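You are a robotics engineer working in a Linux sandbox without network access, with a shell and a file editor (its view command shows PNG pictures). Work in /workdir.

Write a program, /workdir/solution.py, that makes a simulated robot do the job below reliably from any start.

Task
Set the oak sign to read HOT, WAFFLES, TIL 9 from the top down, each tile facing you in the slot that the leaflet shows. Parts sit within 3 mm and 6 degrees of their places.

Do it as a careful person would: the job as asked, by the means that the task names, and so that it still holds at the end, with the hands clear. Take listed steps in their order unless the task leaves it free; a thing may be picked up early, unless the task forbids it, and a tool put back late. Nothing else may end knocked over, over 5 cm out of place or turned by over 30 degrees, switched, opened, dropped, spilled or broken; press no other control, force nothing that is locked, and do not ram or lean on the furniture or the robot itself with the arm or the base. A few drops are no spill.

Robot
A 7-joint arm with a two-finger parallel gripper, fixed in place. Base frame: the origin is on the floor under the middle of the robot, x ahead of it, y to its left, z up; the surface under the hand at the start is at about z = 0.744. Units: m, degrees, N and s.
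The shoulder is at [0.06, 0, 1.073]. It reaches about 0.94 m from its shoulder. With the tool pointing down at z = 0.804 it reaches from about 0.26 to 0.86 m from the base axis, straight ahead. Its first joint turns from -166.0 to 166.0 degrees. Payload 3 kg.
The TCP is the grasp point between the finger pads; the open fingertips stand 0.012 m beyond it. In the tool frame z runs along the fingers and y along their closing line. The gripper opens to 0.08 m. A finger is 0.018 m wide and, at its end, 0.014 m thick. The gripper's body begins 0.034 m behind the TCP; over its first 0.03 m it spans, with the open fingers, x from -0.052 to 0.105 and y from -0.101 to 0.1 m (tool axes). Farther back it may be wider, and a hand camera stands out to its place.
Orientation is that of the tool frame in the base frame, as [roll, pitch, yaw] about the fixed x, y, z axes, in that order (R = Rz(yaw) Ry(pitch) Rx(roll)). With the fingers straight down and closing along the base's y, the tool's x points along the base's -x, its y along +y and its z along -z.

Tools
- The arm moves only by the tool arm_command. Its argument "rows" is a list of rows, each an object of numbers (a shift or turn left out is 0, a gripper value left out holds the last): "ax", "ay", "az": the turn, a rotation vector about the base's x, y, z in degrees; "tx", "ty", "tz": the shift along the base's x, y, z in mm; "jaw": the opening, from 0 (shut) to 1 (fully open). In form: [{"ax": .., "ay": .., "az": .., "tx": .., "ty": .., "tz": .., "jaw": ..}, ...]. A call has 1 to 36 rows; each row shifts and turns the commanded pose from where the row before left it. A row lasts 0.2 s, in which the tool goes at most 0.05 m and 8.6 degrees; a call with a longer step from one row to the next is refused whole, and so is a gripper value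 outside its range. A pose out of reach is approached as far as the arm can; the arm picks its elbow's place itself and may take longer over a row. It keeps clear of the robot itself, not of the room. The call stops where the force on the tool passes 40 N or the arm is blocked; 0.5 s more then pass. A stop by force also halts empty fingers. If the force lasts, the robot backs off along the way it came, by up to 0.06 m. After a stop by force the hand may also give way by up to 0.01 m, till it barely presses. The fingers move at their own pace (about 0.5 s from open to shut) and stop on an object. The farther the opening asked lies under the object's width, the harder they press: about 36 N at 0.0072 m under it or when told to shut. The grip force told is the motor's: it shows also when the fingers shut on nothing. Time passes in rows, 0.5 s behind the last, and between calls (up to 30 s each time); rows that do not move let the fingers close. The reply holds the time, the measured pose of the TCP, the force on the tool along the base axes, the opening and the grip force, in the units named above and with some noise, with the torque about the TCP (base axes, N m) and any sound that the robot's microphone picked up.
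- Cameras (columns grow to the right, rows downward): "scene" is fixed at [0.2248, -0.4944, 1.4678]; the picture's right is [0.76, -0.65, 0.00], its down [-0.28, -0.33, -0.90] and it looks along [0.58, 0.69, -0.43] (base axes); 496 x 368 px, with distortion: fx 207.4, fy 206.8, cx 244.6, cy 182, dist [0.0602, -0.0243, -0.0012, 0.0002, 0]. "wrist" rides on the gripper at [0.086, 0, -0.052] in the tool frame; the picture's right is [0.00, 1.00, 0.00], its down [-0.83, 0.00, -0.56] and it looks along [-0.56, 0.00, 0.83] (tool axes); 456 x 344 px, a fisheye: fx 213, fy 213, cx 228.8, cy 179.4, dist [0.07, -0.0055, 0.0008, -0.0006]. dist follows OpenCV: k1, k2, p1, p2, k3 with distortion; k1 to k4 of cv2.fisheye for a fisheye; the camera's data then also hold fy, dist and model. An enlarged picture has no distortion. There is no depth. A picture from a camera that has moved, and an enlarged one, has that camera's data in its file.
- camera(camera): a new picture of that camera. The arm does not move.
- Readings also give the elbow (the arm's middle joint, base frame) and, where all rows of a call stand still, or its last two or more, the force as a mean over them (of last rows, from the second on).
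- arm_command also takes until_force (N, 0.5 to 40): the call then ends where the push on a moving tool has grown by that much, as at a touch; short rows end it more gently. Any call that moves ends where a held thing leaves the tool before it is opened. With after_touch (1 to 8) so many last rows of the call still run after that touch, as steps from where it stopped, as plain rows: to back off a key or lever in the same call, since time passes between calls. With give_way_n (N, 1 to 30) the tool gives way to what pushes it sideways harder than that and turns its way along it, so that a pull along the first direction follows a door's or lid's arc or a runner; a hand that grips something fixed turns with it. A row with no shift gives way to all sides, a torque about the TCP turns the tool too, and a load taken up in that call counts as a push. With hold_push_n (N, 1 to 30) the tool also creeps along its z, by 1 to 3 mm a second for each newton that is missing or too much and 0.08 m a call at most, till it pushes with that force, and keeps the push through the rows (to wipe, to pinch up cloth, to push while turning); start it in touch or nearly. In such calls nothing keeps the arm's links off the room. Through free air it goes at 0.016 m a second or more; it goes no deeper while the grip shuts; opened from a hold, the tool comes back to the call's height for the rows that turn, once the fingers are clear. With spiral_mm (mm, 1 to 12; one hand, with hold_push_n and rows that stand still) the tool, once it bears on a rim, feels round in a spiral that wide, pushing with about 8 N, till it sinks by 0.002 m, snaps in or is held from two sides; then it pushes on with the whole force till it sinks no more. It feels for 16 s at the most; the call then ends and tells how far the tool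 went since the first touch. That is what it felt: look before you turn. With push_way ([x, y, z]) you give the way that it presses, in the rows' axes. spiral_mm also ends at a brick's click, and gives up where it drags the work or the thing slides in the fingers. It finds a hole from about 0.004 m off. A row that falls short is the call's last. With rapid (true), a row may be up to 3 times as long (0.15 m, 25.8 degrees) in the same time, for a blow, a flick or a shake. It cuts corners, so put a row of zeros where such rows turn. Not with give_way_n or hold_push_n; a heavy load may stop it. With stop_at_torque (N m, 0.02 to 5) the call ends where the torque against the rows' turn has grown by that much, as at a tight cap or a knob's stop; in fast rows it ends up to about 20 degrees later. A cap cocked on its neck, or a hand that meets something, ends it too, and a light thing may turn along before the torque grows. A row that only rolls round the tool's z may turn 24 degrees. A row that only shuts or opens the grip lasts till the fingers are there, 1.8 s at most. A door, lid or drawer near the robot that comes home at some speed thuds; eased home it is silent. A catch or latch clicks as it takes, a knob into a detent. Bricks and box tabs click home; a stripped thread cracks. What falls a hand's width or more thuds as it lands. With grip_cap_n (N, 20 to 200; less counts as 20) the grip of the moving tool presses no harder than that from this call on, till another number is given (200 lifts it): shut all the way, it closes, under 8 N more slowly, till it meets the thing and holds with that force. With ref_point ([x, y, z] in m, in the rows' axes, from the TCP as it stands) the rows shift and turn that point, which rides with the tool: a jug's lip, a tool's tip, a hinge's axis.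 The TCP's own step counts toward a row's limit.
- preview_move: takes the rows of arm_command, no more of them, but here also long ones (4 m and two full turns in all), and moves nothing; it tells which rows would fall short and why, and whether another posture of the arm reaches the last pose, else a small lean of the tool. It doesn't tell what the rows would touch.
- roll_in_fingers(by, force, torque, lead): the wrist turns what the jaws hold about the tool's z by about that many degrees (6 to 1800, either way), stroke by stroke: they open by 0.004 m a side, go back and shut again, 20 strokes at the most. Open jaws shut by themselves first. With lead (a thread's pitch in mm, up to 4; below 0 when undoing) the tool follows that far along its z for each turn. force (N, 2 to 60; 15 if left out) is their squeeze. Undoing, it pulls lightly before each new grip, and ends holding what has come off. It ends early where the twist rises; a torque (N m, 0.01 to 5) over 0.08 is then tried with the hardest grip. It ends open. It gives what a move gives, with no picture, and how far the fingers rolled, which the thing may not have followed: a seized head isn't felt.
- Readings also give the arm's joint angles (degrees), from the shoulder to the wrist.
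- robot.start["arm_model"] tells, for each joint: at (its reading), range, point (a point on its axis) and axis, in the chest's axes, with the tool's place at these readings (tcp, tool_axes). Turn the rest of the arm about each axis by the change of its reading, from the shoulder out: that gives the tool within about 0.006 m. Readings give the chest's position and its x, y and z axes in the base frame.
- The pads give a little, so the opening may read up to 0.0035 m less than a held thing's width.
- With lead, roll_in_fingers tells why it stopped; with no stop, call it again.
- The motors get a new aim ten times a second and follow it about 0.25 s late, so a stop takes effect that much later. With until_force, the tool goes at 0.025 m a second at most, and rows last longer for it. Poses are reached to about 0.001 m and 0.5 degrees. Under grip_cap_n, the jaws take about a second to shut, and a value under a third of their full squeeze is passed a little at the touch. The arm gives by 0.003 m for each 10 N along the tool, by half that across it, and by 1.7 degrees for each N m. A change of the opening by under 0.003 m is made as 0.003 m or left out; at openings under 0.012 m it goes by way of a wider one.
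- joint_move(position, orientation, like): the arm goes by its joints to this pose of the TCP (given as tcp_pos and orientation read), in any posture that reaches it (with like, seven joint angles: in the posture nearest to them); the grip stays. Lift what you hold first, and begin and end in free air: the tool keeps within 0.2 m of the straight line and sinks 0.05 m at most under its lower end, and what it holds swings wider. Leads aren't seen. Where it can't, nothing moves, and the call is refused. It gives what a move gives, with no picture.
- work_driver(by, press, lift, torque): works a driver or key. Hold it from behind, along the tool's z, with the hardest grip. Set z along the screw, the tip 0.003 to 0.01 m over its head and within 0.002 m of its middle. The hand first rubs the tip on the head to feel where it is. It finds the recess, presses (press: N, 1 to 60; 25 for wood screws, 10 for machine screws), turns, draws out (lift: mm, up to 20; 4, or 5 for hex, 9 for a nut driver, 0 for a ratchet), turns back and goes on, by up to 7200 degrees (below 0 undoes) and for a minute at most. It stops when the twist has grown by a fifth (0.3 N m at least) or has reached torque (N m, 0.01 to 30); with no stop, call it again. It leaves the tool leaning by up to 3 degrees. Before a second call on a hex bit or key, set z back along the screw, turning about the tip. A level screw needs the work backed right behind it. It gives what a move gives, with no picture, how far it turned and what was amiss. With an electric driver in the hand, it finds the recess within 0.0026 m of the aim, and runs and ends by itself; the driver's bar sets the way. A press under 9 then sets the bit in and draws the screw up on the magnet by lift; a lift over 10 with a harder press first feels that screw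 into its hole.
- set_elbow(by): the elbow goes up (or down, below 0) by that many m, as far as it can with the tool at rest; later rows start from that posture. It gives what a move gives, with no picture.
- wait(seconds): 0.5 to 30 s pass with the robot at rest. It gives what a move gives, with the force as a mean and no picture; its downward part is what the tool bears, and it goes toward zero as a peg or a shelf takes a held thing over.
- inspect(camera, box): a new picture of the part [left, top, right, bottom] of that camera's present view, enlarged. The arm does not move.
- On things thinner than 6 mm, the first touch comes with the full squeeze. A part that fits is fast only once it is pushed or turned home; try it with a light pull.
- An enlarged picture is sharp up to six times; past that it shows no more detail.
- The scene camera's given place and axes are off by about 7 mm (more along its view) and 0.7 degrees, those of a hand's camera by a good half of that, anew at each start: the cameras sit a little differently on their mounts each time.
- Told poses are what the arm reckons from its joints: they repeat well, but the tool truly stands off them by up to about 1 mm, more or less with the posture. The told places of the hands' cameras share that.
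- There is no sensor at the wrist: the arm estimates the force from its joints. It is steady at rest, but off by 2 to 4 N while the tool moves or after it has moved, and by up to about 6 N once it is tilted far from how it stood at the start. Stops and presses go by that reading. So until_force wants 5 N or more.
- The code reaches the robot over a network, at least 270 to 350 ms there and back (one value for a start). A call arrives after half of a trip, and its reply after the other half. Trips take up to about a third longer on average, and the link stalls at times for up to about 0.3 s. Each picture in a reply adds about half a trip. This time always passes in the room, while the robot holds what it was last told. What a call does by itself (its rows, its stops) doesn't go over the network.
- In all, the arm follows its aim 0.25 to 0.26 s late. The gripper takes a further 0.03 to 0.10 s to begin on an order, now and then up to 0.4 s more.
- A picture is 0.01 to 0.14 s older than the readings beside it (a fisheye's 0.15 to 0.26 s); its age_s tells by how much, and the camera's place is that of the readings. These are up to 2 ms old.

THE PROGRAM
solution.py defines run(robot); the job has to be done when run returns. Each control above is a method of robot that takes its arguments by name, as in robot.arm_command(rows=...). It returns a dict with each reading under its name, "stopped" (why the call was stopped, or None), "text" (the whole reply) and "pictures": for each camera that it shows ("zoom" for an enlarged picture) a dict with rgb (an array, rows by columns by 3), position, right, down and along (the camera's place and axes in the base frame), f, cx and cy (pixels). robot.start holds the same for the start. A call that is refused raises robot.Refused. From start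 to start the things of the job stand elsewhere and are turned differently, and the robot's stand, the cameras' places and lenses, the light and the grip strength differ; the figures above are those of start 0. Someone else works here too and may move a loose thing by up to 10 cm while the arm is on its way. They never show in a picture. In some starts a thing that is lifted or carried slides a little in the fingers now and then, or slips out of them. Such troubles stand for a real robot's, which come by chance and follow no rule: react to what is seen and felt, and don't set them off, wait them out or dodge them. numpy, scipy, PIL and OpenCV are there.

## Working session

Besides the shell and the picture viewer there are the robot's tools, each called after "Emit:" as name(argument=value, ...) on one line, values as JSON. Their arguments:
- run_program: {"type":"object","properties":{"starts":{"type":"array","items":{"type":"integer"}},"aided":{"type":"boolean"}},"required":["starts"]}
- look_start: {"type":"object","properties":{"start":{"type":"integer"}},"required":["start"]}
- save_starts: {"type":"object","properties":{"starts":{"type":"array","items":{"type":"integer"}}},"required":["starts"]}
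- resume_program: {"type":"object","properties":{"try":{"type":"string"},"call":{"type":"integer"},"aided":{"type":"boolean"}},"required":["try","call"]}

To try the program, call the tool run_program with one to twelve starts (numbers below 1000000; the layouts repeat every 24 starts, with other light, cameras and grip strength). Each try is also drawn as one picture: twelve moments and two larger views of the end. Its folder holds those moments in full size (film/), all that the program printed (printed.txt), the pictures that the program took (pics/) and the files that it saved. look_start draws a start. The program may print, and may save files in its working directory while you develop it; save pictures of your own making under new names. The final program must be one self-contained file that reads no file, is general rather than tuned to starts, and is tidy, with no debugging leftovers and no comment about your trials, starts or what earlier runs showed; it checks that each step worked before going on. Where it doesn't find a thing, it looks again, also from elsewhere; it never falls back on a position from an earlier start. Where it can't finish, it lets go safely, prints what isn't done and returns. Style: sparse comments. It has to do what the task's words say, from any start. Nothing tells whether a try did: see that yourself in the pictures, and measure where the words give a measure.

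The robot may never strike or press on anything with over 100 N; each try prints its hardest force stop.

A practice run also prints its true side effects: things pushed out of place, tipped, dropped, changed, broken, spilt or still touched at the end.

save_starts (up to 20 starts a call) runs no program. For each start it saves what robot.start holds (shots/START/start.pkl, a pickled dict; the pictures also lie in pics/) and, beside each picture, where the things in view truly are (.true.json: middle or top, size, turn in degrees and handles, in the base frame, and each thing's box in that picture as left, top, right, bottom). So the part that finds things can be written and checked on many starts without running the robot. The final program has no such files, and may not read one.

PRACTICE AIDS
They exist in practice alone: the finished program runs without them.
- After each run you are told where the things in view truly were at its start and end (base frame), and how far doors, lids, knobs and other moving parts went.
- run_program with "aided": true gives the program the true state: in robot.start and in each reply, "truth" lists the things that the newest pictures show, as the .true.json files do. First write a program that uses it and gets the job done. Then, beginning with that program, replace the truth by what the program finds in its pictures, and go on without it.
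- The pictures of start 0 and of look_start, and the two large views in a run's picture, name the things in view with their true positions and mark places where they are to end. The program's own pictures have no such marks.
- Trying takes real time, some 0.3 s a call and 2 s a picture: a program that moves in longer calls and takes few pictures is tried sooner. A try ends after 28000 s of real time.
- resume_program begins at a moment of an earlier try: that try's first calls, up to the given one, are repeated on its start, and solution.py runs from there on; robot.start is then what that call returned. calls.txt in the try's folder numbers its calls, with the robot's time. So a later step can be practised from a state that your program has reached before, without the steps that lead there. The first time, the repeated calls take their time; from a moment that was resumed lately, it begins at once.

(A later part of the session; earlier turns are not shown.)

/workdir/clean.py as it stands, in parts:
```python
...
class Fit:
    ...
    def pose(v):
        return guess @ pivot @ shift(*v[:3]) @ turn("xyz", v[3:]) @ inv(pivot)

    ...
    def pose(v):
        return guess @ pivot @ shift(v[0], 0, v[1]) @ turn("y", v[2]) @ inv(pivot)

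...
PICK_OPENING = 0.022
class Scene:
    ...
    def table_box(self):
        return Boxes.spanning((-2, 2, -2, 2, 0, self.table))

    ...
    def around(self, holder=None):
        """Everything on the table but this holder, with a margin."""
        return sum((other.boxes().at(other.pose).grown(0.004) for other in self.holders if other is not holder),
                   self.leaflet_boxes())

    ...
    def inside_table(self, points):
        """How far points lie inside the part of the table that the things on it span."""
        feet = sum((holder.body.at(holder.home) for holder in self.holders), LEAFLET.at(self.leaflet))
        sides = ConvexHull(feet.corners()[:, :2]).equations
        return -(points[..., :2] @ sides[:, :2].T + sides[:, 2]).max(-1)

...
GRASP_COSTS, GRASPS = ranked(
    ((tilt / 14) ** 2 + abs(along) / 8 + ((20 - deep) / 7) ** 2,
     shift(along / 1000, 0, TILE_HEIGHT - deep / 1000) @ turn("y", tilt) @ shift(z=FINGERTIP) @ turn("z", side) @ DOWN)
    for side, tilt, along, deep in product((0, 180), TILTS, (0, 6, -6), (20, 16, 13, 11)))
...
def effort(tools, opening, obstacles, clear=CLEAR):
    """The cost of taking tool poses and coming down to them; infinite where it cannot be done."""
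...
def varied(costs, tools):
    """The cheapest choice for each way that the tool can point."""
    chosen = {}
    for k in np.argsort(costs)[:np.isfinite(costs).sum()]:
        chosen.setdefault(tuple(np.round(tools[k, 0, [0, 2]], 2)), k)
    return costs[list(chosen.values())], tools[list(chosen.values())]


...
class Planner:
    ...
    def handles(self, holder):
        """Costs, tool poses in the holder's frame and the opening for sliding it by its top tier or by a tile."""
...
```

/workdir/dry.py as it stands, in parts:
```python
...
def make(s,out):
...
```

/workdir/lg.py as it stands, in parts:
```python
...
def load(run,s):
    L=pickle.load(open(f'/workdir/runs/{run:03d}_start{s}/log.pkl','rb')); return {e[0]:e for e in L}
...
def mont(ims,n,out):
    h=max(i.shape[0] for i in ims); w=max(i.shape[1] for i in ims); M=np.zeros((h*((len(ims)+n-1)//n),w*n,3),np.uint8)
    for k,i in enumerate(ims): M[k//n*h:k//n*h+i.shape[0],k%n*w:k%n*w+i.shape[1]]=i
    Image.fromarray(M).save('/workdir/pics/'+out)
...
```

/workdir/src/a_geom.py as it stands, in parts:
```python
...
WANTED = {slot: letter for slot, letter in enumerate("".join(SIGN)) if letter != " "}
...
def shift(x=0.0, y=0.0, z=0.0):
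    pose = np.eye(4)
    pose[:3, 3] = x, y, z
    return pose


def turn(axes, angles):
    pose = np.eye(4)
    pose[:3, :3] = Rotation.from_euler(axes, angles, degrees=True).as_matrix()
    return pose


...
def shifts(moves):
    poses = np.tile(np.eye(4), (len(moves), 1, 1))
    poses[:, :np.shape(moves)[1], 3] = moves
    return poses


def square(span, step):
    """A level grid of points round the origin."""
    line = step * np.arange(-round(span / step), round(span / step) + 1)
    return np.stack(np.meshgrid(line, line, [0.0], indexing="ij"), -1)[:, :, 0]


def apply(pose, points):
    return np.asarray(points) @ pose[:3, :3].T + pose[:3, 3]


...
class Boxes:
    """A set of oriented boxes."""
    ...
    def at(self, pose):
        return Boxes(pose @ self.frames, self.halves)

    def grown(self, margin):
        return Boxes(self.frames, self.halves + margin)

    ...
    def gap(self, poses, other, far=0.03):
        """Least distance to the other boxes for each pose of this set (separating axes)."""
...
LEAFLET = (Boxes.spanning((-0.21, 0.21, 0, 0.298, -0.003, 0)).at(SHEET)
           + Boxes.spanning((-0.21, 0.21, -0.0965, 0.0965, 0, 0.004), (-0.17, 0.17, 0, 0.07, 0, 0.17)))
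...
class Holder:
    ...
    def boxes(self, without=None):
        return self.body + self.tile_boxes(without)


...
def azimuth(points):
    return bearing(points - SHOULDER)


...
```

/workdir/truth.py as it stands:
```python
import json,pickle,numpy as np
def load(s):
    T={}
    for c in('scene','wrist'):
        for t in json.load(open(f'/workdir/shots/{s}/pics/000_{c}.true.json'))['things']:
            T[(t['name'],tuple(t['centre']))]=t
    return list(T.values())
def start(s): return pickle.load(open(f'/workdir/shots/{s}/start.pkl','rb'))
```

View /workdir/pics/o1.png

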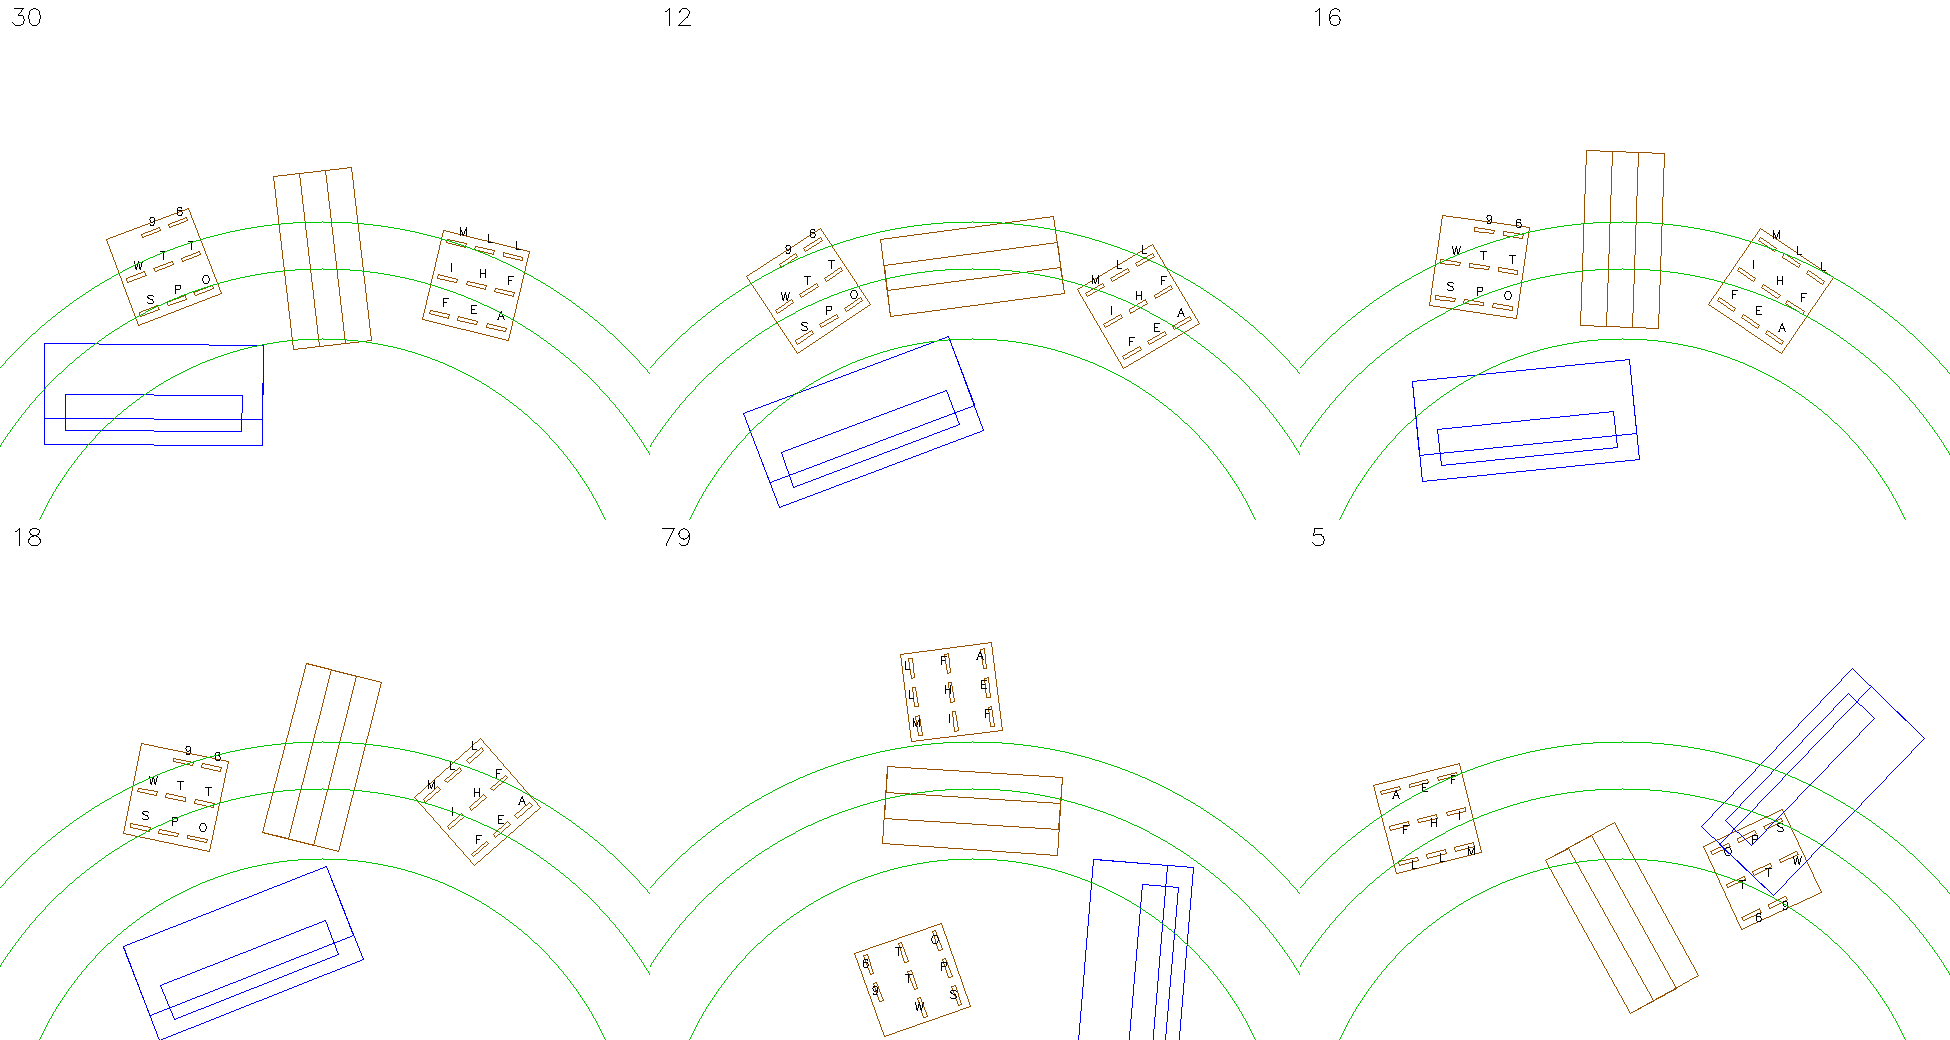

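```bash
cd /workdir && cat > t7.py <<'E'
from dry import *
for s in map(int,sys.argv[1:]):
    J=make(s,[]); sc=J.scene; st=sc.stand; pl=J.plan
    uses=[varied((c+GRASP_COSTS).ravel(),t.reshape(-1,4,4)) for c,t in map(sign_entries,WANTED)]
    oth=sc.around(st); ob=oth+sc.table_box()
    gc,g,o=pl.handles(st); gc=gc+effort(st.pose@g,o,ob); print(s,'grips',[(round(a[0,3],2),round(a[0,2],2),int(np.sign(a[0,0]))) for a in g[np.isfinite(gc)]])
    if s==int(sys.argv[1]):
      for t,u in zip(WANTED,uses): print(t,[(int(np.sign(a[0,0])),round(np.degrees(np.arcsin(a[0,2]))),round(np.degrees(np.arcsin(a[1,2])))) for a in u[1]])
    hd=azimuth(st.pose[:3,3])
    for r in np.arange(0,-.2,-.02):
        row=''
        for y in np.arange(.12,-.13,-.02):
            p=shift(*apply(turn('z',hd),[r,y,0]))@st.pose
            n=sum(not np.isfinite(effort(p@t,PICK_OPENING,ob.grown(.006))).any() for c,t in uses)
            row+=f"{n:3d}{'#' if st.boxes().gap(p[None],oth)[0]<.006 else 'o' if sc.inside_table(p[:3,3])<.02 else 'g' if not np.isfinite(gc+effort(p@g,o,ob)).any() else ' '}"
        print(f'{r:.2f}',row)
E
python t7.py 12 16 18 30 | sed 's/np.float64//g'; ls runs | tr '\n' ' '; ls shots | sort -n | tr '\n' ' '
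```

```text
12 grips [((0.0), (0.0), 1), ((0.0), (0.0), -1), ((0.0), (-0.26), 1), ((0.0), (-0.26), -1), ((-0.0), (0.26), 1), ((-0.0), (0.26), -1), ((0.07), (0.0), 1), ((0.07), (0.0), -1), ((0.07), (-0.26), 1), ((0.07), (-0.26), -1), ((0.06), (0.26), 1), ((0.06), (0.26), -1), ((-0.07), (0.0), 1), ((-0.07), (0.0), -1), ((-0.06), (-0.26), 1), ((-0.06), (-0.26), -1), ((-0.07), (0.26), 1), ((-0.07), (0.26), -1), ((0.13), (0.0), 1), ((0.13), (0.0), -1), ((0.13), (-0.26), 1), ((0.13), (-0.26), -1), ((0.13), (0.26), 1), ((0.13), (0.26), -1), ((-0.13), (0.0), 1), ((-0.13), (0.0), -1), ((-0.13), (-0.26), 1), ((-0.13), (-0.26), -1), ((-0.13), (0.26), 1), ((-0.13), (0.26), -1)]
2 [(1, 0, 0), (-1, 0, 0), (1, -8, 0), (1, 8, 0), (-1, -8, 0), (-1, 8, 0), (-1, 16, 0), (-1, -16, 0), (1, 16, 0), (1, -16, 0), (1, 23, 0), (-1, -23, 0), (-1, 23, 0), (1, -23, 0), (1, 30, 0), (-1, 30, 0), (-1, -30, 0), (1, -30, 0)]
3 [(1, 0, 0), (-1, 0, 0), (1, 8, 0), (1, -8, 0), (-1, -8, 0), (-1, 8, 0), (1, 16, 0), (1, -16, 0), (-1, -16, 0), (-1, 16, 0), (-1, -23, 0), (-1, 23, 0), (1, -23, 0), (1, 23, 0), (1, -30, 0), (1, 30, 0), (-1, -30, 0), (-1, 30, 0)]
4 [(1, 0, 0), (-1, 0, 0), (-1, -8, 0), (1, -8, 0), (-1, 8, 0), (1, 8, 0), (1, -16, 0), (-1, 16, 0), (-1, -16, 0), (1, 16, 0), (1, -23, 0), (1, 23, 0), (-1, -23, 0), (-1, 23, 0), (1, -30, 0), (-1, -30, 0), (1, 30, 0), (-1, 30, 0)]
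7 [(1, 0, 0), (-1, 0, 0), (1, -8, 0), (1, 8, 0), (-1, 8, 0), (-1, -8, 0), (1, -16, 3), (-1, -16, 3), (-1, 16, 3), (1, 16, 3), (-1, -23, 0), (1, 23, 0), (-1, 23, 0), (1, -23, 3), (1, 30, 0), (-1, 30, 0), (-1, -30, 3)]
8 [(1, 8, 0), (-1, 8, 0), (1, 0, 0), (-1, 0, 0), (-1, 16, 3), (1, 16, 3), (1, 23, 0), (-1, 23, 0), (-1, -8, 6), (1, -8, 6), (1, 30, 0), (-1, 30, 0)]
9 [(-1, 0, 6), (1, 0, 6), (-1, 8, 6), (1, 8, 6), (-1, -8, 8), (1, -8, 8), (1, 16, 6), (-1, 16, 6), (1, 23, 6), (-1, 23, 6), (1, 30, 5), (-1, 30, 5)]
10 [(1, 0, 6), (-1, 0, 6), (-1, -8, 8), (-1, 8, 8), (1, -8, 8), (1, 8, 8)]
11 [(1, 0, 6), (-1, 0, 6), (-1, -8, 6), (1, -8, 6), (-1, 8, 8), (1, 8, 8), (-1, -16, 6), (1, -16, 6), (1, -23, 6), (-1, -23, 6), (1, -30, 5), (-1, -30, 5)]
12 [(-1, -8, 0), (1, -8, 0), (1, 0, 0), (-1, 0, 0), (1, -16, 3), (-1, -16, 3), (1, -23, 0), (-1, -23, 0), (-1, 8, 6), (1, 8, 6), (-1, -30, 0), (1, -30, 0)]
13 [(1, 0, 0), (-1, 0, 0), (1, 8, 0), (1, -8, 0), (-1, -8, 0), (-1, 8, 0), (1, 16, 3), (1, -16, 3), (-1, -16, 3), (-1, 16, 3), (1, -23, 0), (-1, -23, 0), (1, 23, 0), (-1, 23, 3), (-1, -30, 0), (1, -30, 0), (1, 30, 3)]
15 [(1, 0, 6), (-1, 0, 6), (-1, -8, 8), (-1, 8, 8), (1, -8, 8), (1, 8, 8)]
16 [(1, 0, 6), (-1, 0, 6), (-1, -8, 8), (-1, 8, 8), (1, -8, 8), (1, 8, 8)]
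17 [(1, 0, 6), (-1, 0, 6), (-1, -8, 8), (-1, 8, 8), (1, -8, 8), (1, 8, 8)]
19 [(1, 0, 6), (-1, 0, 6), (-1, -8, 8), (-1, 8, 8), (1, -8, 8), (1, 8, 8)]
0.00   4#  4#  4#  4#  4#  4   4   4#  4#  4#  4#  4#  4#
-0.02   4#  4#  4#  4#  4#  4   4   3#  3#  3#  3#  3#  3#
-0.04   1#  1#  0#  0#  0#  1#  1#  1#  1#  1#  2#  2#  2#
-0.06   0#  0#  0#  0#  0#  0#  0#  0#  0#  0#  0#  0#  1#
-0.08   1#  1#  2#  1#  2#  2#  1#  1#  0#  0#  0#  1#  0#
-0.10   3#  4#  3#  3#  2#  2#  1#  1#  1#  2#  2#  1#  2#
-0.12   5#  4#  3#  3#  3#  4#  5#  4#  3#  2#  2#  2#  2#
-0.14   6#  6#  5#  8#  6#  6#  6#  4#  5#  4#  3#  2#  2#
-0.16  10# 12#  9# 10#  9#  7#  8#  6#  5#  4#  3#  3#  2#
-0.18  13# 12# 11# 11# 10#  9#  8#  8#  5#  5#  3#  3#  2#
16 grips [((0.0), (0.0), 1), ((0.0), (0.0), -1), ((-0.0), (0.26), 1), ((-0.0), (0.26), -1), ((-0.07), (0.0), 1), ((-0.07), (0.0), -1), ((-0.06), (-0.26), 1), ((-0.06), (-0.26), -1), ((-0.07), (0.26), 1), ((-0.07), (0.26), -1), ((-0.13), (0.0), 1), ((-0.13), (0.0), -1), ((-0.13), (-0.26), 1), ((-0.13), (-0.26), -1), ((-0.13), (0.26), 1), ((-0.13), (0.26), -1)]
0.00   4#  4#  4   4   4   4   4   4   4   4   5   5#  5#
-0.02   3#  3#  3   3   3   3   3   3   3   3   4   4#  5#
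-0.04   2#  2#  2   2#  2#  2#  2#  2#  2#  2   5   5#  5#
-0.06   0#  0#  0#  0#  0#  0#  0#  0#  0#  1#  3#  5#  5#
-0.08   0#  0#  0#  0#  0#  0#  0#  0#  0#  0#  1#  1#  2#
-0.10   0#  0#  0#  0#  0#  0#  0#  0#  0#  0#  1#  2#  2#
-0.12   0#  0#  0#  0#  1#  1#  1#  1#  1#  0#  1#  1#  3#
-0.14   2#  2#  2#  2#  2#  2#  1#  1#  1#  1#  1#  2#  2#
-0.16   3#  3#  3#  3#  3#  3#  3#  2#  2#  1#  1#  1#  3#
-0.18   3#  4#  4#  4#  4#  3#  3#  3#  3#  3#  3#  2#  2#
18 grips [((-0.0), (0.26), 1), ((-0.0), (0.26), -1), ((-0.07), (0.0), 1), ((-0.07), (0.0), -1), ((-0.06), (-0.26), 1), ((-0.06), (-0.26), -1), ((-0.07), (0.26), 1), ((-0.07), (0.26), -1), ((-0.13), (0.0), 1), ((-0.13), (0.0), -1), ((-0.13), (-0.26), 1), ((-0.13), (-0.26), -1), ((-0.13), (0.26), 1), ((-0.13), (0.26), -1)]
0.00   3#  3#  3   3   3   3   3   3   3   4   4   5   5#
-0.02   3#  3#  3   3#  3#  3#  3#  3#  3#  3   3   4   5#
-0.04   1#  1#  1#  1#  1#  1#  1#  1#  2#  3#  4#  4#  5#
-0.06   0#  0#  0#  0#  0#  0#  0#  0#  0#  0#  1#  2#  3#
-0.08   0#  0#  0#  0#  0#  0#  0#  0#  0#  0#  0#  1#  2#
-0.10   1#  1#  1#  1#  2#  2#  2#  1#  1#  1#  1#  1#  1#
-0.12   1#  2#  2#  3#  3#  2#  2#  3#  3#  1#  2#  2#  1#
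-0.14   4#  4#  4#  4#  4#  4#  3#  3#  3#  4#  3#  2#  2#
-0.16   4#  4#  4#  4#  4#  4#  4#  4#  4#  3#  4#  4#  3#
-0.18   5#  6#  5#  6#  6#  5#  5#  5#  5#  5#  3#  3#  4#
30 grips [((0.0), (0.0), 1), ((0.0), (0.0), -1), ((0.0), (-0.26), 1), ((0.0), (-0.26), -1), ((0.07), (0.0), 1), ((0.07), (0.0), -1), ((0.07), (-0.26), 1), ((0.07), (-0.26), -1), ((0.06), (0.26), 1), ((0.06), (0.26), -1), ((-0.06), (-0.26), 1), ((-0.06), (-0.26), -1), ((0.13), (0.0), 1), ((0.13), (0.0), -1), ((0.13), (-0.26), 1), ((0.13), (-0.26), -1), ((0.13), (0.26), 1), ((0.13), (0.26), -1)]
0.00   4#  3#  3#  3#  2#  2   2   2   2   2   2   2#  3#
-0.02   4#  3#  2#  0#  0#  0   0   0   0   0   0   0#  0#
-0.04   3#  1#  0#  0#  0#  0   0   0   0   0   0   0#  0#
-0.06   4#  3#  2#  1#  1#  1   1   0   0   0   0   0#  0#
-0.08   4#  3#  2#  2#  2#  2   2   1   1   1   1   0   0#
-0.10   4#  4#  3#  3#  3#  3   3   2   1   1   1   0   0#
-0.12   5#  4#  3#  3#  3#  3   3   2   1   1   1   0   0#
-0.14   5#  5#  5#  4#  4#  4   4   2   1   1   1   0   0#
-0.16   6#  6#  5#  5#  5#  4#  4   3   2   2   2   0   0#
-0.18   7#  6#  6#  6#  6#  5#  5   4   2   2   2   1   0#
002_start1 004_start9 005_start9 006_start9 007_start9 008_start1 008_start13 008_start5 009_start16 009_start18 009_start22 009_start23 009_start6 009_start7 010_start1 010_start9 011_start13 011_start25 011_start33 011_start37 011_start49 011_start57 011_start61 011_start73 011_start81 011_start85 0 1 2 3 4 5 6 7 8 9 10 11 12 13 14 15 16 17 18 19 20 21 22 23 24 25 26 27 28 29 30 31 32 33 34 35 36 37 38 39 40 41 42 43 44 45 46 47 48 50 51 52 53 54 55 56 57 58 59 60 62 63 64 65 66 67 68 69 70 71 72 74 75 76 77 78 79 80 82 83 84 86 87 88 89 90 91 92 93 94 95 97 100 101 103 105 117 124 125 127 129 141 151 175 
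```

```bash
cd /workdir && ls runs/009_start16/pics runs/009_start18/pics | tr '\n' ' '; python - <<'E'
import truth
for s in (12,16,18): print([t for t in truth.load(s) if 'leaf' in t['name']])
from lg import *
ims=[cv2.resize(np.array(Image.open(f'shots/{s}/pics/000_wrist.png').convert('RGB')),None,fx=1.4,fy=1.4) for s in (12,16,18,36,40,42)]
mont(ims,3,'o1.png')
E
```

```text
runs/009_start16/pics: 000_scene.json 000_scene.png 000_wrist.json 000_wrist.png 003_wrist.json 003_wrist.png 006_wrist.json 006_wrist.png 007_scene.json 007_scene.png 009_wrist.json 009_wrist.png 010_scene.json 010_scene.png 012_wrist.json 012_wrist.png 015_wrist.json 015_wrist.png 016_zoom.json 016_zoom.png  runs/009_start18/pics: 000_scene.json 000_scene.png 000_wrist.json 000_wrist.png 003_wrist.json 003_wrist.png 006_wrist.json 006_wrist.png 007_scene.json 007_scene.png 009_wrist.json 009_wrist.png 010_scene.json 010_scene.png 012_wrist.json 012_wrist.png 015_wrist.json 015_wrist.png 016_zoom.json 016_zoom.png [{'name': 'waffle sign leaflet', 'centre': [0.514, 0.173, 0.873], 'size': [0.42, 0.193, 0.265], 'yaw': 106.0, 'tilt': 0, 'foot_top_z': [0.74, 1.006], 'box': [219, 47, 488, 256]}]
[{'name': 'waffle sign leaflet', 'centre': [0.216, 0.453, 0.877], 'size': [0.42, 0.193, 0.265], 'yaw': 144.0, 'tilt': 0, 'foot_top_z': [0.744, 1.009], 'box': [203, -82, 490, 168]}]
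[{'name': 'waffle sign leaflet', 'centre': [0.311, 0.366, 0.877], 'size': [0.42, 0.193, 0.265], 'yaw': 147.0, 'tilt': 0, 'foot_top_z': [0.744, 1.01], 'box': [54, -63, 418, 284]}]
```

View /workdir/pics/o1.png

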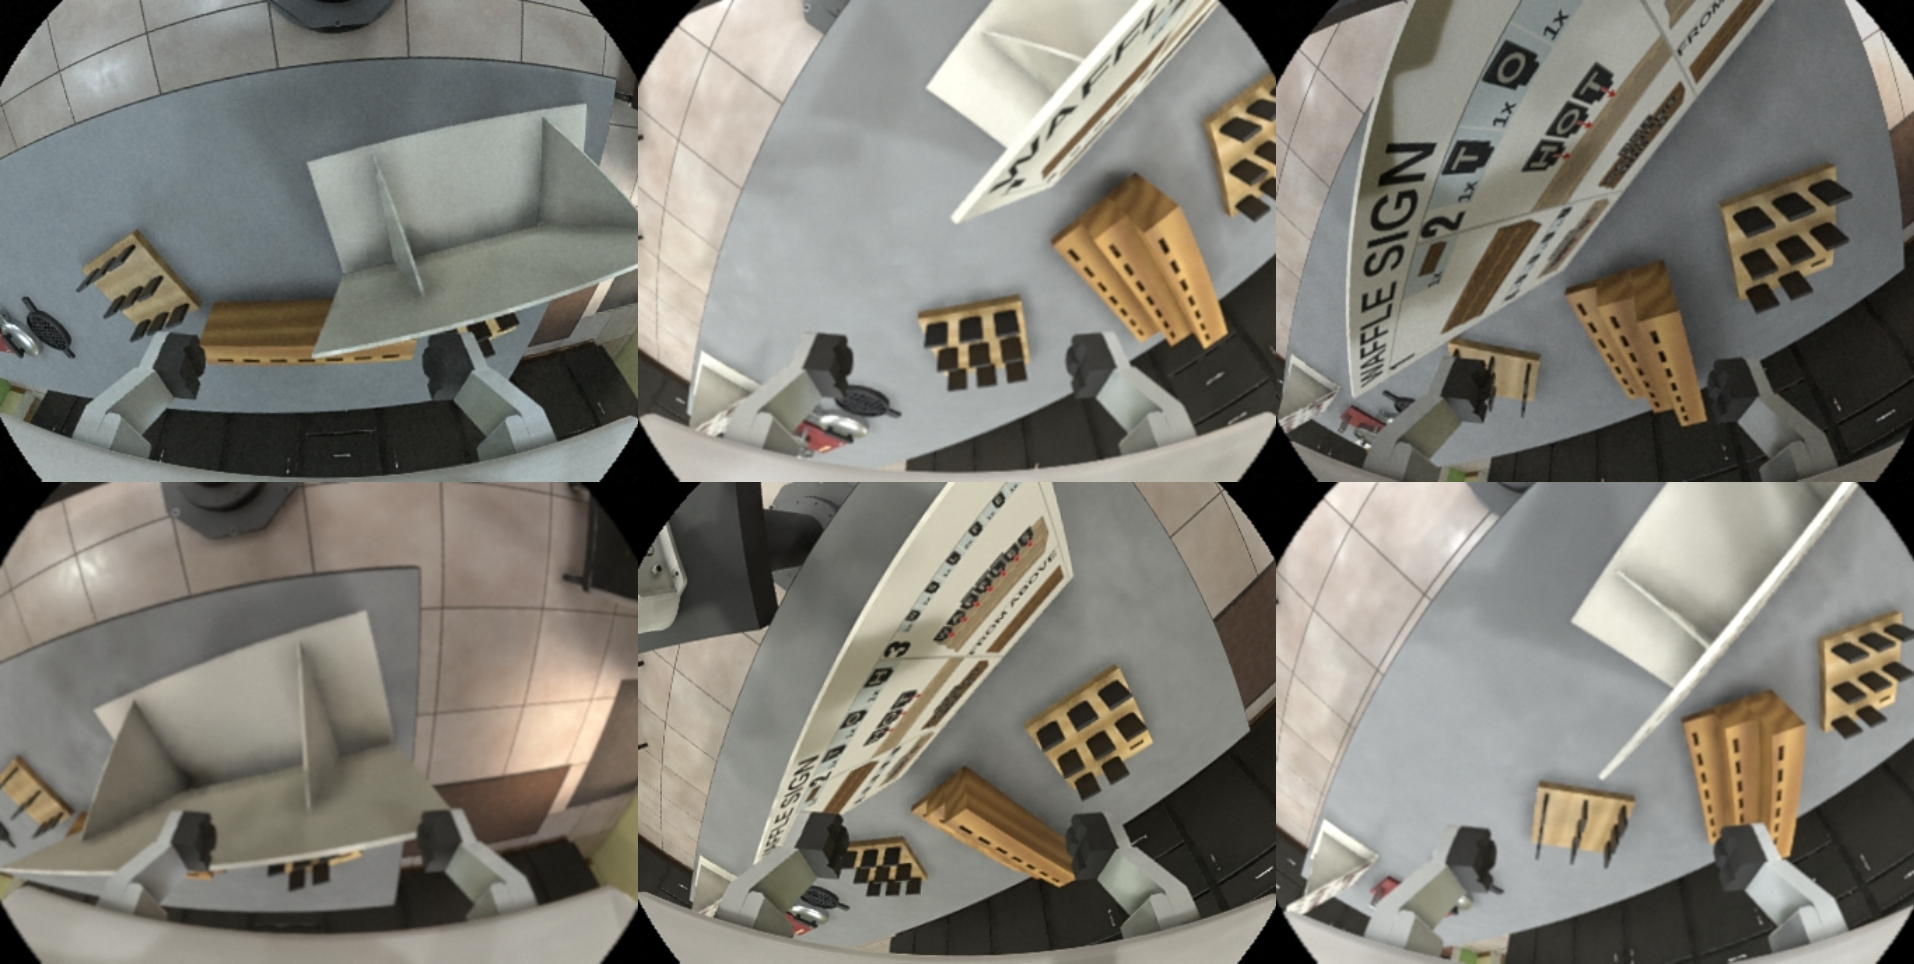

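```bash
cd /workdir && cat > t7.py <<'E'
from dry import *
for s in map(int,sys.argv[1:]):
    J=make(s,[]); sc=J.scene; st=sc.stand; pl=J.plan
    uses=[varied((c+GRASP_COSTS).ravel(),t.reshape(-1,4,4)) for c,t in map(sign_entries,WANTED)]
    oth=sc.around(st); ob=oth+sc.table_box(); lf=LEAFLET.at(sc.leaflet); rk=sum((r.boxes().at(r.pose) for r in sc.racks),Boxes())
    print(s)
    for yaw in range(-50,51,10):
        G=shifts(square(.13,.01).reshape(-1,3))@st.pose@turn('z',yaw)
        gl=st.boxes().gap(G,lf,.06); gr=st.boxes().gap(G,rk,.06); k=(gl>-.03)&(gr>-.06); G,gl,gr=G[k],gl[k],gr[k]
        ok=np.ones(len(G),bool)
        for t,(c,T) in list(zip(WANTED,uses))[::-1]:
            if t in (19,17,13,12,11) or s%24==12: ok[ok]=np.isfinite(effort(G[ok,None]@T,PICK_OPENING,ob)).any(1)
        if ok.any():
            b=np.argmax(np.where(ok,np.minimum(gl,gr),-1)); print('  ',yaw,'both',(G[b]-st.pose)[:2,3],round(gl[b]*1e3),round(gr[b]*1e3),'| leaflet only',round(gl[ok].max()*1e3),round(gr[ok][gl[ok].argmax()]*1e3))
E
OMP_NUM_THREADS=1 python t7.py 12 36 16 > d1.txt & OMP_NUM_THREADS=1 python t7.py 40 18 42 > d2.txt; wait; cat d1.txt d2.txt; grep -h fit_leaflet runs/011*/out.txt; python - <<'E'
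import truth
for s in (13,25,33,37,57,85): print(s,[(t['centre'],t['yaw']) for t in truth.load(s) if 'leaf' in t['name']])
E
```

```text
12
   -50 both [-0.07 -0.03] 30 34 | leaflet only 60 -19
   -40 both [-0.06 -0.01] 21 25 | leaflet only 55 -19
   -30 both [-0.06  0.  ] 13 16 | leaflet only 45 -19
   -20 both [-0.05  0.  ] 18 21 | leaflet only 47 -39
   -10 both [-0.04  0.  ] 22 29 | leaflet only 26 -9
   0 both [-0.04  0.02] 13 13 | leaflet only 19 -44
   10 both [-0.05  0.03] -3 -1 | leaflet only 22 -39
   20 both [-0.06  0.09] -17 -19 | leaflet only 24 -44
   30 both [-0.08 -0.09] -18 -19 | leaflet only 16 -39
   40 both [-0.06 -0.1 ] -5 -9 | leaflet only 12 -20
   50 both [-0.08 -0.09] -4 -1 | leaflet only 20 -19
36
   -50 both [-0.06 -0.03] 36 30 | leaflet only 60 -19
   -40 both [-0.06 -0.01] 21 25 | leaflet only 55 -19
   -30 both [-0.06  0.  ] 12 16 | leaflet only 44 -19
   -20 both [-0.05  0.  ] 16 22 | leaflet only 45 -39
   -10 both [-0.04 -0.01] 20 20 | leaflet only 24 -9
   0 both [-0.04  0.02] 10 14 | leaflet only 16 -44
   10 both [-0.05  0.03] -6 0 | leaflet only 22 -39
   20 both [-0.06  0.09] -18 -19 | leaflet only 25 -44
   30 both [-0.08 -0.09] -17 -19 | leaflet only 17 -39
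   40 both [-0.06 -0.1 ] -6 -9 | leaflet only 14 -20
   50 both [-0.08 -0.09] -4 -1 | leaflet only 21 -19
16
   -50 both [ 0.02 -0.03] 60 46 | leaflet only 60 -44
   -40 both [ 0.   -0.03] 38 48 | leaflet only 60 -44
   -30 both [ 0.04 -0.09] 33 34 | leaflet only 51 -13
   -20 both [ 0.03 -0.09] 27 32 | leaflet only 32 -4
   -10 both [ 0.02 -0.09] 17 29 | leaflet only 18 -19
   0 both [-0.09  0.01] 9 33 | leaflet only 13 -16
   10 both [-0.01 -0.13] 7 8 | leaflet only 24 -8
   20 both [-0.02 -0.12] 13 15 | leaflet only 36 -8
   30 both [-0.03 -0.11] 18 17 | leaflet only 42 -8
   40 both [-0.05 -0.13] 15 21 | leaflet only 45 -9
   50 both [-0.06 -0.11] 15 16 | leaflet only 53 -19
40
   -50 both [ 0.02 -0.03] 60 46 | leaflet only 60 -44
   -40 both [ 0.   -0.03] 38 48 | leaflet only 60 -44
   -30 both [ 0.04 -0.09] 33 34 | leaflet only 51 -13
   -20 both [ 0.03 -0.09] 27 32 | leaflet only 32 -4
   -10 both [ 0.02 -0.09] 17 29 | leaflet only 18 -19
   0 both [-0.09  0.01] 9 33 | leaflet only 13 -16
   10 both [-0.01 -0.13] 7 8 | leaflet only 24 -8
   20 both [-0.02 -0.12] 13 15 | leaflet only 36 -8
   30 both [-0.03 -0.11] 18 17 | leaflet only 42 -8
   40 both [-0.05 -0.13] 15 21 | leaflet only 45 -9
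   50 both [-0.06 -0.11] 15 16 | leaflet only 53 -19
18
   -50 both [ 0.02 -0.03] 60 31 | leaflet only 60 -34
   -40 both [ 0.01 -0.04] 56 45 | leaflet only 60 -44
   -30 both [-0.01 -0.02] 38 36 | leaflet only 60 -44
   -20 both [-0.04  0.  ] 20 25 | leaflet only 60 -44
   -10 both [-0.06  0.02] 11 23 | leaflet only 40 -44
   0 both [-0.1   0.05] 5 7 | leaflet only 22 -30
   10 both [-0.11  0.05] -4 6 | leaflet only 1 -19
   20 both [-0.02 -0.12] 0 16 | leaflet only 0 16
   30 both [-0.03 -0.12] 18 23 | leaflet only 24 16
   40 both [-0.04 -0.12] 32 28 | leaflet only 37 23
   50 both [-0.05 -0.12] 33 33 | leaflet only 36 29
42
   -50 both [ 0.02 -0.03] 60 31 | leaflet only 60 -34
   -40 both [ 0.01 -0.04] 56 45 | leaflet only 60 -44
   -30 both [-0.01 -0.02] 38 36 | leaflet only 60 -44
   -20 both [-0.04  0.  ] 20 25 | leaflet only 60 -44
   -10 both [-0.06  0.02] 11 23 | leaflet only 40 -44
   0 both [-0.1   0.05] 5 7 | leaflet only 22 -30
   10 both [-0.11  0.05] -4 6 | leaflet only 1 -19
   20 both [-0.02 -0.12] 0 16 | leaflet only 0 16
   30 both [-0.03 -0.12] 18 23 | leaflet only 24 16
   40 both [-0.04 -0.12] 32 28 | leaflet only 37 23
   50 both [-0.05 -0.12] 33 33 | leaflet only 36 29
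[8] fit_leaflet (913.2,424.3,737.6,-50.4) 0.92 1.7s
[8] fit_leaflet (705.4,575.2,739.4,-42.5) 0.81 1.7s
[8] fit_leaflet (392.7,460.3,746.0,98.9) 0.90 1.6s
[8] fit_leaflet (915.0,424.3,747.2,-49.7) 0.94 1.7s
[8] fit_leaflet (576.2,-698.7,745.7,-132.3) 0.94 1.7s
[8] fit_leaflet (802.0,58.5,773.0,-79.1) 0.71 1.3s
[8] fit_leaflet (909.3,425.1,741.8,-50.4) 0.94 1.8s
[10] fit_leaflet (699.2,580.4,753.1,-42.5) 0.89 1.7s
[8] fit_leaflet (832.9,47.7,731.9,-80.4) 0.91 1.7s
[8] fit_leaflet (913.9,423.7,747.0,-49.7) 0.92 1.7s
13 []
25 []
33 [([0.405, 0.453, 0.881], 99.0)]
37 []
57 []Traceback (most recent call last):
  File "<stdin>", line 2, in <module>
  File "/workdir/truth.py", line 5, in load
    for t in json.load(open(f'/workdir/shots/{s}/pics/000_{c}.true.json'))['things']:
                       ~~~~^^^^^^^^^^^^^^^^^^^^^^^^^^^^^^^^^^^^^^^^^^^^^^
FileNotFoundError: [Errno 2] No such file or directory: '/workdir/shots/85/pics/000_scene.true.json'
```

```bash
cd /workdir && for d in runs/00[5-8]_*; do echo $d $(wc -l < $d/printed.txt); done; grep -il stand runs/00[4-9]*/printed.txt; cut -c1-220 runs/007_start9/printed.txt | tail -30;  cut -c1-220 runs/008_start5/printed.txt | tail -30
```

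```text
runs/005_start9 41
runs/006_start9 10
runs/007_start9 34
runs/008_start1 0
runs/008_start13 0
runs/008_start5 0
runs/004_start9/printed.txt
1 1.6 9.1 None [-0.3  0.5 -0.1] [0.2 0.2 0.2] [34.9, 43.5, 13.0, 91.6, -12.7, 46.4, -59.5] [-0.2, -0.8, -0.3] 0.007 []
7 2.5 11.8 None [-1.3 -0.3 -0.1] [ 0.1 -0.1 -0.3] [29.0, 13.6, 18.6, 101.3, -4.8, 66.0, -64.2] [-0.4, -1.8, -0.1] 0.007 []
12 3.4 15.0 None [ 0.4  1.4 -0.6] [-0.1 -0.1 -0.2] [38.3, 2.0, 21.5, 129.9, -132.1, 53.5, 55.9] [-0.1, -1.1, -1.4] 0.007 []
12 6.1 20.9 None [ 0.4 -0.2  0.5] [0.1 0.3 0.2] [-24.6, 56.0, 93.9, 135.7, -154.9, 84.7, 111.0] [-0.1, -0.5, -0.8] 0.007 []
12 2.2 23.5 None [ 0.1 -0.2  3.6] [62.7 25.5 -0.4] [-23.5, 74.1, 95.9, 136.6, -163.8, 90.0, 118.9] [0.8, -0.9, -1.3] 0.007 []
3 2.0 26.3 None [ 0.1 -0.1  0.1] [ 0.  -0.1  0.1] [-24.2, 65.5, 94.7, 136.3, -159.8, 87.6, 104.4] [0.3, -1.9, -1.0] 0.007 []
12 4.3 29.5 None [0.  0.1 0.2] [-0.1 -0.1 -0. ] [-25.8, 30.7, 91.2, 133.3, -142.2, 72.0, 37.8] [0.1, -1.5, -0.8] 0.007 []
12 4.3 32.8 None [-1.  -0.1 -0.2] [-0.2  0.2  0. ] [-3.7, 69.6, 71.6, 88.1, -68.2, 73.2, -35.1] [0.0, -0.6, 0.5] 0.007 []
2 1.7 34.0 None [ 0.8 -0.1 -0.6] [-0.1 -0.  -0.5] [-2.0, 74.5, 68.0, 86.5, -72.0, 69.8, -35.2] [0.0, -1.5, 0.4] 0.007 []
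1 1.3 35.1 None [-0.5  0.1  0.6] [-0.1 -0.  -0. ] [-2.0, 74.3, 68.0, 86.7, -71.9, 69.8, -34.6] [0.0, -1.1, -1.1] 0.007 []
4 2.0 36.7 None [-0.2 -0.2 -0.1] [ 0.1 -0.1  0. ] [-1.1, 75.5, 66.3, 85.9, -72.6, 68.4, -34.6] [0.6, -1.5, 0.0] 0.007 []
7 5.1 38.9 None [0.6 0.  0.1] [0.4 0.1 0.2] [0.5, 76.2, 65.7, 81.4, -71.7, 69.2, -37.3] [-0.5, -0.6, 0.9] 0.007 []
time_s: 38.9
tcp_pos: [0.5646, 0.498, 0.7941]
orientation: [179.9, -0.4, -67.2]
ft_force: [-0.5, -0.6, 0.9]
wrist_torque: [-0.02, 0.16, -0.07]
width: 0.007
grasp_force: 24.4
joint angles: [0.5, 76.2, 65.7, 81.4, -71.7, 69.2, -37.3]
elbow: [0.3739, 0.0781, 1.115]
joints allow a turn about the tool's z of: [160.0, -170.0]
chest position: [0.0001, -0.0001, 1.0731]
chest axes: [[1.0, 0.0, 0.0], [0.0, 1.0, 0.0], [0.0, 0.0, 1.0]]
1 2.1 40.4 None [ 0.  -0.1 -0.1] [-0.1 -0.   0.2] [0.2, 76.3, 65.8, 81.7, -71.6, 68.8, -37.4] [0.3, -0.2, 0.4] 0.0282 []
5 1.1 42.3 None [-0.  -0.6 -0.2] [-0.2  0.  -0.4] [-3.0, 63.6, 78.5, 79.9, -61.8, 84.2, -40.6] [-0.2, -0.3, -0.7] 0.0282 []
10 1.3 45.1 None [-0.3  0.  -0.3] [0.1 0.3 0.4] [-31.9, 42.6, 99.3, 134.5, -48.4, 64.1, 62.1] [0.6, -0.8, -0.2] 0.0 []
5 1.2 47.0 None [-0.2  1.3 -0.1] [-0.1 -0.2 -0.3] [-11.2, 46.1, 67.8, 135.4, -66.1, 46.7, 70.2] [-0.4, -0.6, 0.6] 0.0 []
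8 1.7 49.1 stopped in row 6: the force on the tool changed by as much as was asked; the commanded pose now lies on the row's line, as far along as the tool got [  9.8 -12.5   3.9] [-0.8 -0.4 -0.1] [-10.5, 46.0, 68.1, 135
5 1.1 51.1 None [-0.2  0.1 -1.2] [ 0.2  0.1 -0.1] [-32.1, 41.5, 99.0, 134.5, -47.2, 63.3, 60.8] [-0.1, -0.1, 0.0] 0.0 []
```

```bash
cd /workdir && ls runs/009_start16; for s in 16 22; do cut -c1-250 runs/009_start$s/out.txt | tail -12; done; cut -c1-200 runs/009_start16/calls.txt
```

```text
calls.txt
film
film.png
log.pkl
out.txt
pics
printed.txt
solution.py
go 1.3  [-0.1 -0.1 -0.5] [ 0.  -0.1  0. ] [ 40 -22   1 129   0  73  41] [-1.3, -0.9, -0.6] 0.13 0.0799 0.0
go 3.8  [ 0.24  0.75 -0.6 ] [-0.15  0.13 -0.29] [ 47 -10   1 120   0  70   0] [-1.1, -1.7, 0.3] -0.05 0.0799 0.0
go 6.5  [-0.18 -0.44 -0.7 ] [ 0.24  0.21 -0.09] [ 34  -2 -11 111   0  71   0] [-1.6, 0.1, 0.8] 0.0 0.0799 0.1
go 11.1  [-0.7   0.11 -0.6 ] [ 0.1  -0.03  0.11] [ 60  -2  13 111   0  71   0] [0.1, -0.3, -1.1] -0.01 0.0799 0.1
go 15.0  [-0.07 -0.01 -0.7 ] [-0.13 -0.15  0.11] [ 45  23   4  77  -2  80 -89] [-0.1, -0.4, 1.2] 0.03 0.0799 0.0
go 18.9  [-0.27  0.19 -0.6 ] [-0.17 -0.26  0.11] [  36   24   16   77   -7   80 -166] [-0.1, 0.2, 1.5] -0.03 0.0799 0.1
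go 1.1  [0.1 0.  0.2] [0. 0. 0.] [-58 -18  -2 125  -1  73 -60] [-1.0, -1.2, 2.6] -0.01 0.0801 0.3
go 4.4  [-0.09  0.46 -0.2 ] [ 0.02  0.1  -0.1 ] [-42 -12  30 120   6  71  -5] [-0.9, 2.0, 1.1] 0.03 0.0801 0.0
go 7.1  [-0.62 -0.49  0.  ] [-0.02  0.14  0.2 ] [-52  -2  16 111   0  71  -1] [-1.0, 0.6, 1.8] 0.0 0.0801 0.0
go 11.5  [-0.04 -0.04  0.7 ] [0.07 0.12 0.2 ] [-29  -3  43 110   2  72  -2] [0.4, -1.6, 2.0] 0.11 0.0801 0.2
go 15.3  [-0.13 -0.25  0.  ] [ 0.12  0.08 -0.1 ] [-39  28  39  76 -17  82 -81] [-0.5, 0.0, 1.0] -0.01 0.0801 0.1
go 19.0  [-0.13 -0.05  0.4 ] [ 0.12 -0.26  0.1 ] [ -48   32   52   76  -24   83 -157] [0.5, -2.1, 3.0] -0.02 0.0801 0.1
1 1.3 s arm_command
2 3.8 s arm_command
3 4.1 s camera
4 6.5 s arm_command
5 6.9 s camera
6 7.5 s camera
7 11.1 s arm_command
8 11.5 s camera
9 12.0 s camera
10 15.0 s arm_command
11 15.4 s camera
12 18.9 s arm_command
13 19.2 s camera
14 19.7 s inspect
```

```bash
cd /workdir && cut -c1-260 runs/006_start9/printed.txt | tail -12; echo; cut -c1-260 runs/005_start9/printed.txt | tail -24; grep -n -i -A14 "stand" runs/005_start9/solution.py | tail -40 | cut -c1-220
```

```text
7 0.9 2.1 None [-1.2  0.5 -0.5] [ 0.2 -0.2 -0. ] [38.1, 3.3, 10.1, 125.7, -0.8, 51.4, -1.3] [-0.5, -0.9, 0.1] 0.08 []
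8 1.0 4.6 None [ 1.4 -0.9  0.4] [-0.5 -0.2 -0. ] [32.9, 39.7, 15.2, 92.1, -12.0, 49.7, -60.5] [-0.3, -0.5, 1.1] 0.0282 []
6 0.9 6.6 None [-0.2  1.2  0.3] [-0.   0.1  0.1] [35.9, 47.8, 11.7, 90.5, -12.8, 43.0, -59.7] [0.0, -0.1, 0.3] 0.0282 []
1 1.2 7.7 None [ 0.2 -0.4 -0.3] [ 0.  -0.   0.1] [35.7, 47.7, 11.8, 90.7, -12.8, 42.9, -59.8] [-1.4, -0.1, 0.5] 0.007 []
2 1.4 8.9 None [-0.4 -0.2 -0.2] [ 0.  -0.   0.1] [35.0, 43.4, 12.7, 91.8, -12.1, 46.2, -60.1] [0.0, -1.5, -0.3] 0.007 []
7 2.7 11.6 None [-0.2 -0.3 -0.4] [ 0.  -0.   0.1] [29.4, 13.6, 18.1, 101.3, -4.6, 65.9, -64.0] [0.0, -0.8, 0.2] 0.007 []
it found no way there; nothing moved
it found no way there; nothing moved
<frozen runpy>:88: UserWarning: Gimbal lock detected. Setting third angle to zero since it is not possible to uniquely determine all angles.
it found no way there; nothing moved

1 1.1 13.3 None [-0.1  0.1 -0.4] [ 0.  -0.  -0.2] [48.9, 47.0, -3.6, 90.8, 4.0, 42.3, 110.3] [-0.8, -0.6, -0.1] 0.007 []
4 1.5 15.4 None [-0.4 -1.3 -0.3] [ 0.  -0.1 -0.2] [49.6, 32.8, -4.6, 90.9, 3.0, 56.5, 110.9] [-0.3, -0.7, -1.0] 0.007 []
3 1.3 18.0 None [ 0.3  1.  -0. ] [ 0.  -0.   0.3] [49.3, 43.8, -4.0, 91.4, 4.0, 44.9, 110.9] [0.1, -0.4, -0.3] 0.007 []
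8 3.5 21.2 stopped in row 8: the force on the tool changed by as much as was asked; the commanded pose now lies on the row's line, as far along as the tool got [0.7 1.1 4.2] [ 0.  -0.1 -0.2] [49.1, 47.3, -3.8, 90.3, 4.1, 42.6, 110.3] [-0.6, -0.7, 1.3] 0.007 []
time_s: 21.2
tcp_pos: [0.5447, 0.4991, 0.7922]
orientation: [-179.9, 0.0, 113.2]
ft_force: [-0.6, -0.7, 1.3]
wrist_torque: [-0.03, -0.02, -0.06]
width: 0.007
grasp_force: 23.5
joint angles: [49.1, 47.3, -3.8, 90.3, 4.1, 42.6, 110.3]
elbow: [0.2531, 0.2139, 1.227]
joints allow a turn about the tool's z of: [30.0, -350.0]
chest position: [0.0001, -0.0001, 1.0731]
chest axes: [[1.0, 0.0, 0.0], [0.0, 1.0, 0.0], [0.0, 0.0, 1.0]]
stopped in row 8: the force on the tool changed by as much as was asked; the commanded pose now lies on the row's line, as far along as the tool got
1 1.1 22.2 None [-1.  -0.9 -0.3] [-0.1  0.2  0.2] [49.3, 47.1, -3.9, 90.9, 4.1, 41.9, 110.7] [0.1, -0.7, 0.7] 0.0282 []
6 0.9 24.2 None [ 0.   0.1 -0.2] [-0.1  0.2  0.2] [50.0, 29.7, -5.1, 88.3, 2.7, 61.9, 111.5] [0.5, -0.8, -0.7] 0.0282 []
10 1.7 27.1 None [ 0.5 -0.3  0.1] [-0.  -0.1 -0. ] [132.0, 19.6, -57.6, 116.4, 20.6, 54.6, 118.7] [0.3, -0.6, 0.0] 0.0797 []
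6 0.9 29.6 None [-0.7  0.   0.3] [-0.1  0.2 -0.2] [133.7, 3.3, -53.7, 129.0, 3.2, 48.9, 87.7] [0.5, -0.7, 0.2] 0.0797 []
6 1.0 32.1 None [ 0.2 -0.6  0.2] [ 0.2  0.1 -0.3] [133.6, -12.3, -56.0, 139.4, -13.8, 48.6, 52.2] [-0.6, -1.2, 0.1] 0.0797 []
6 1.0 34.6 None [ 0.7 -0.3 -0.1] [0.  0.1 0.2] [135.0, -22.1, -64.5, 141.7, -25.9, 51.2, 9.4] [-0.2, 0.4, 0.3] 0.0797 []
6 1.1 37.3 None [-0.4  0.3 -0. ] [ 0.3 -0.2  0.2] [148.1, -26.9, -81.6, 134.2, -33.0, 55.2, -36.7] [0.1, -0.1, -1.0] 0.0797 []
```

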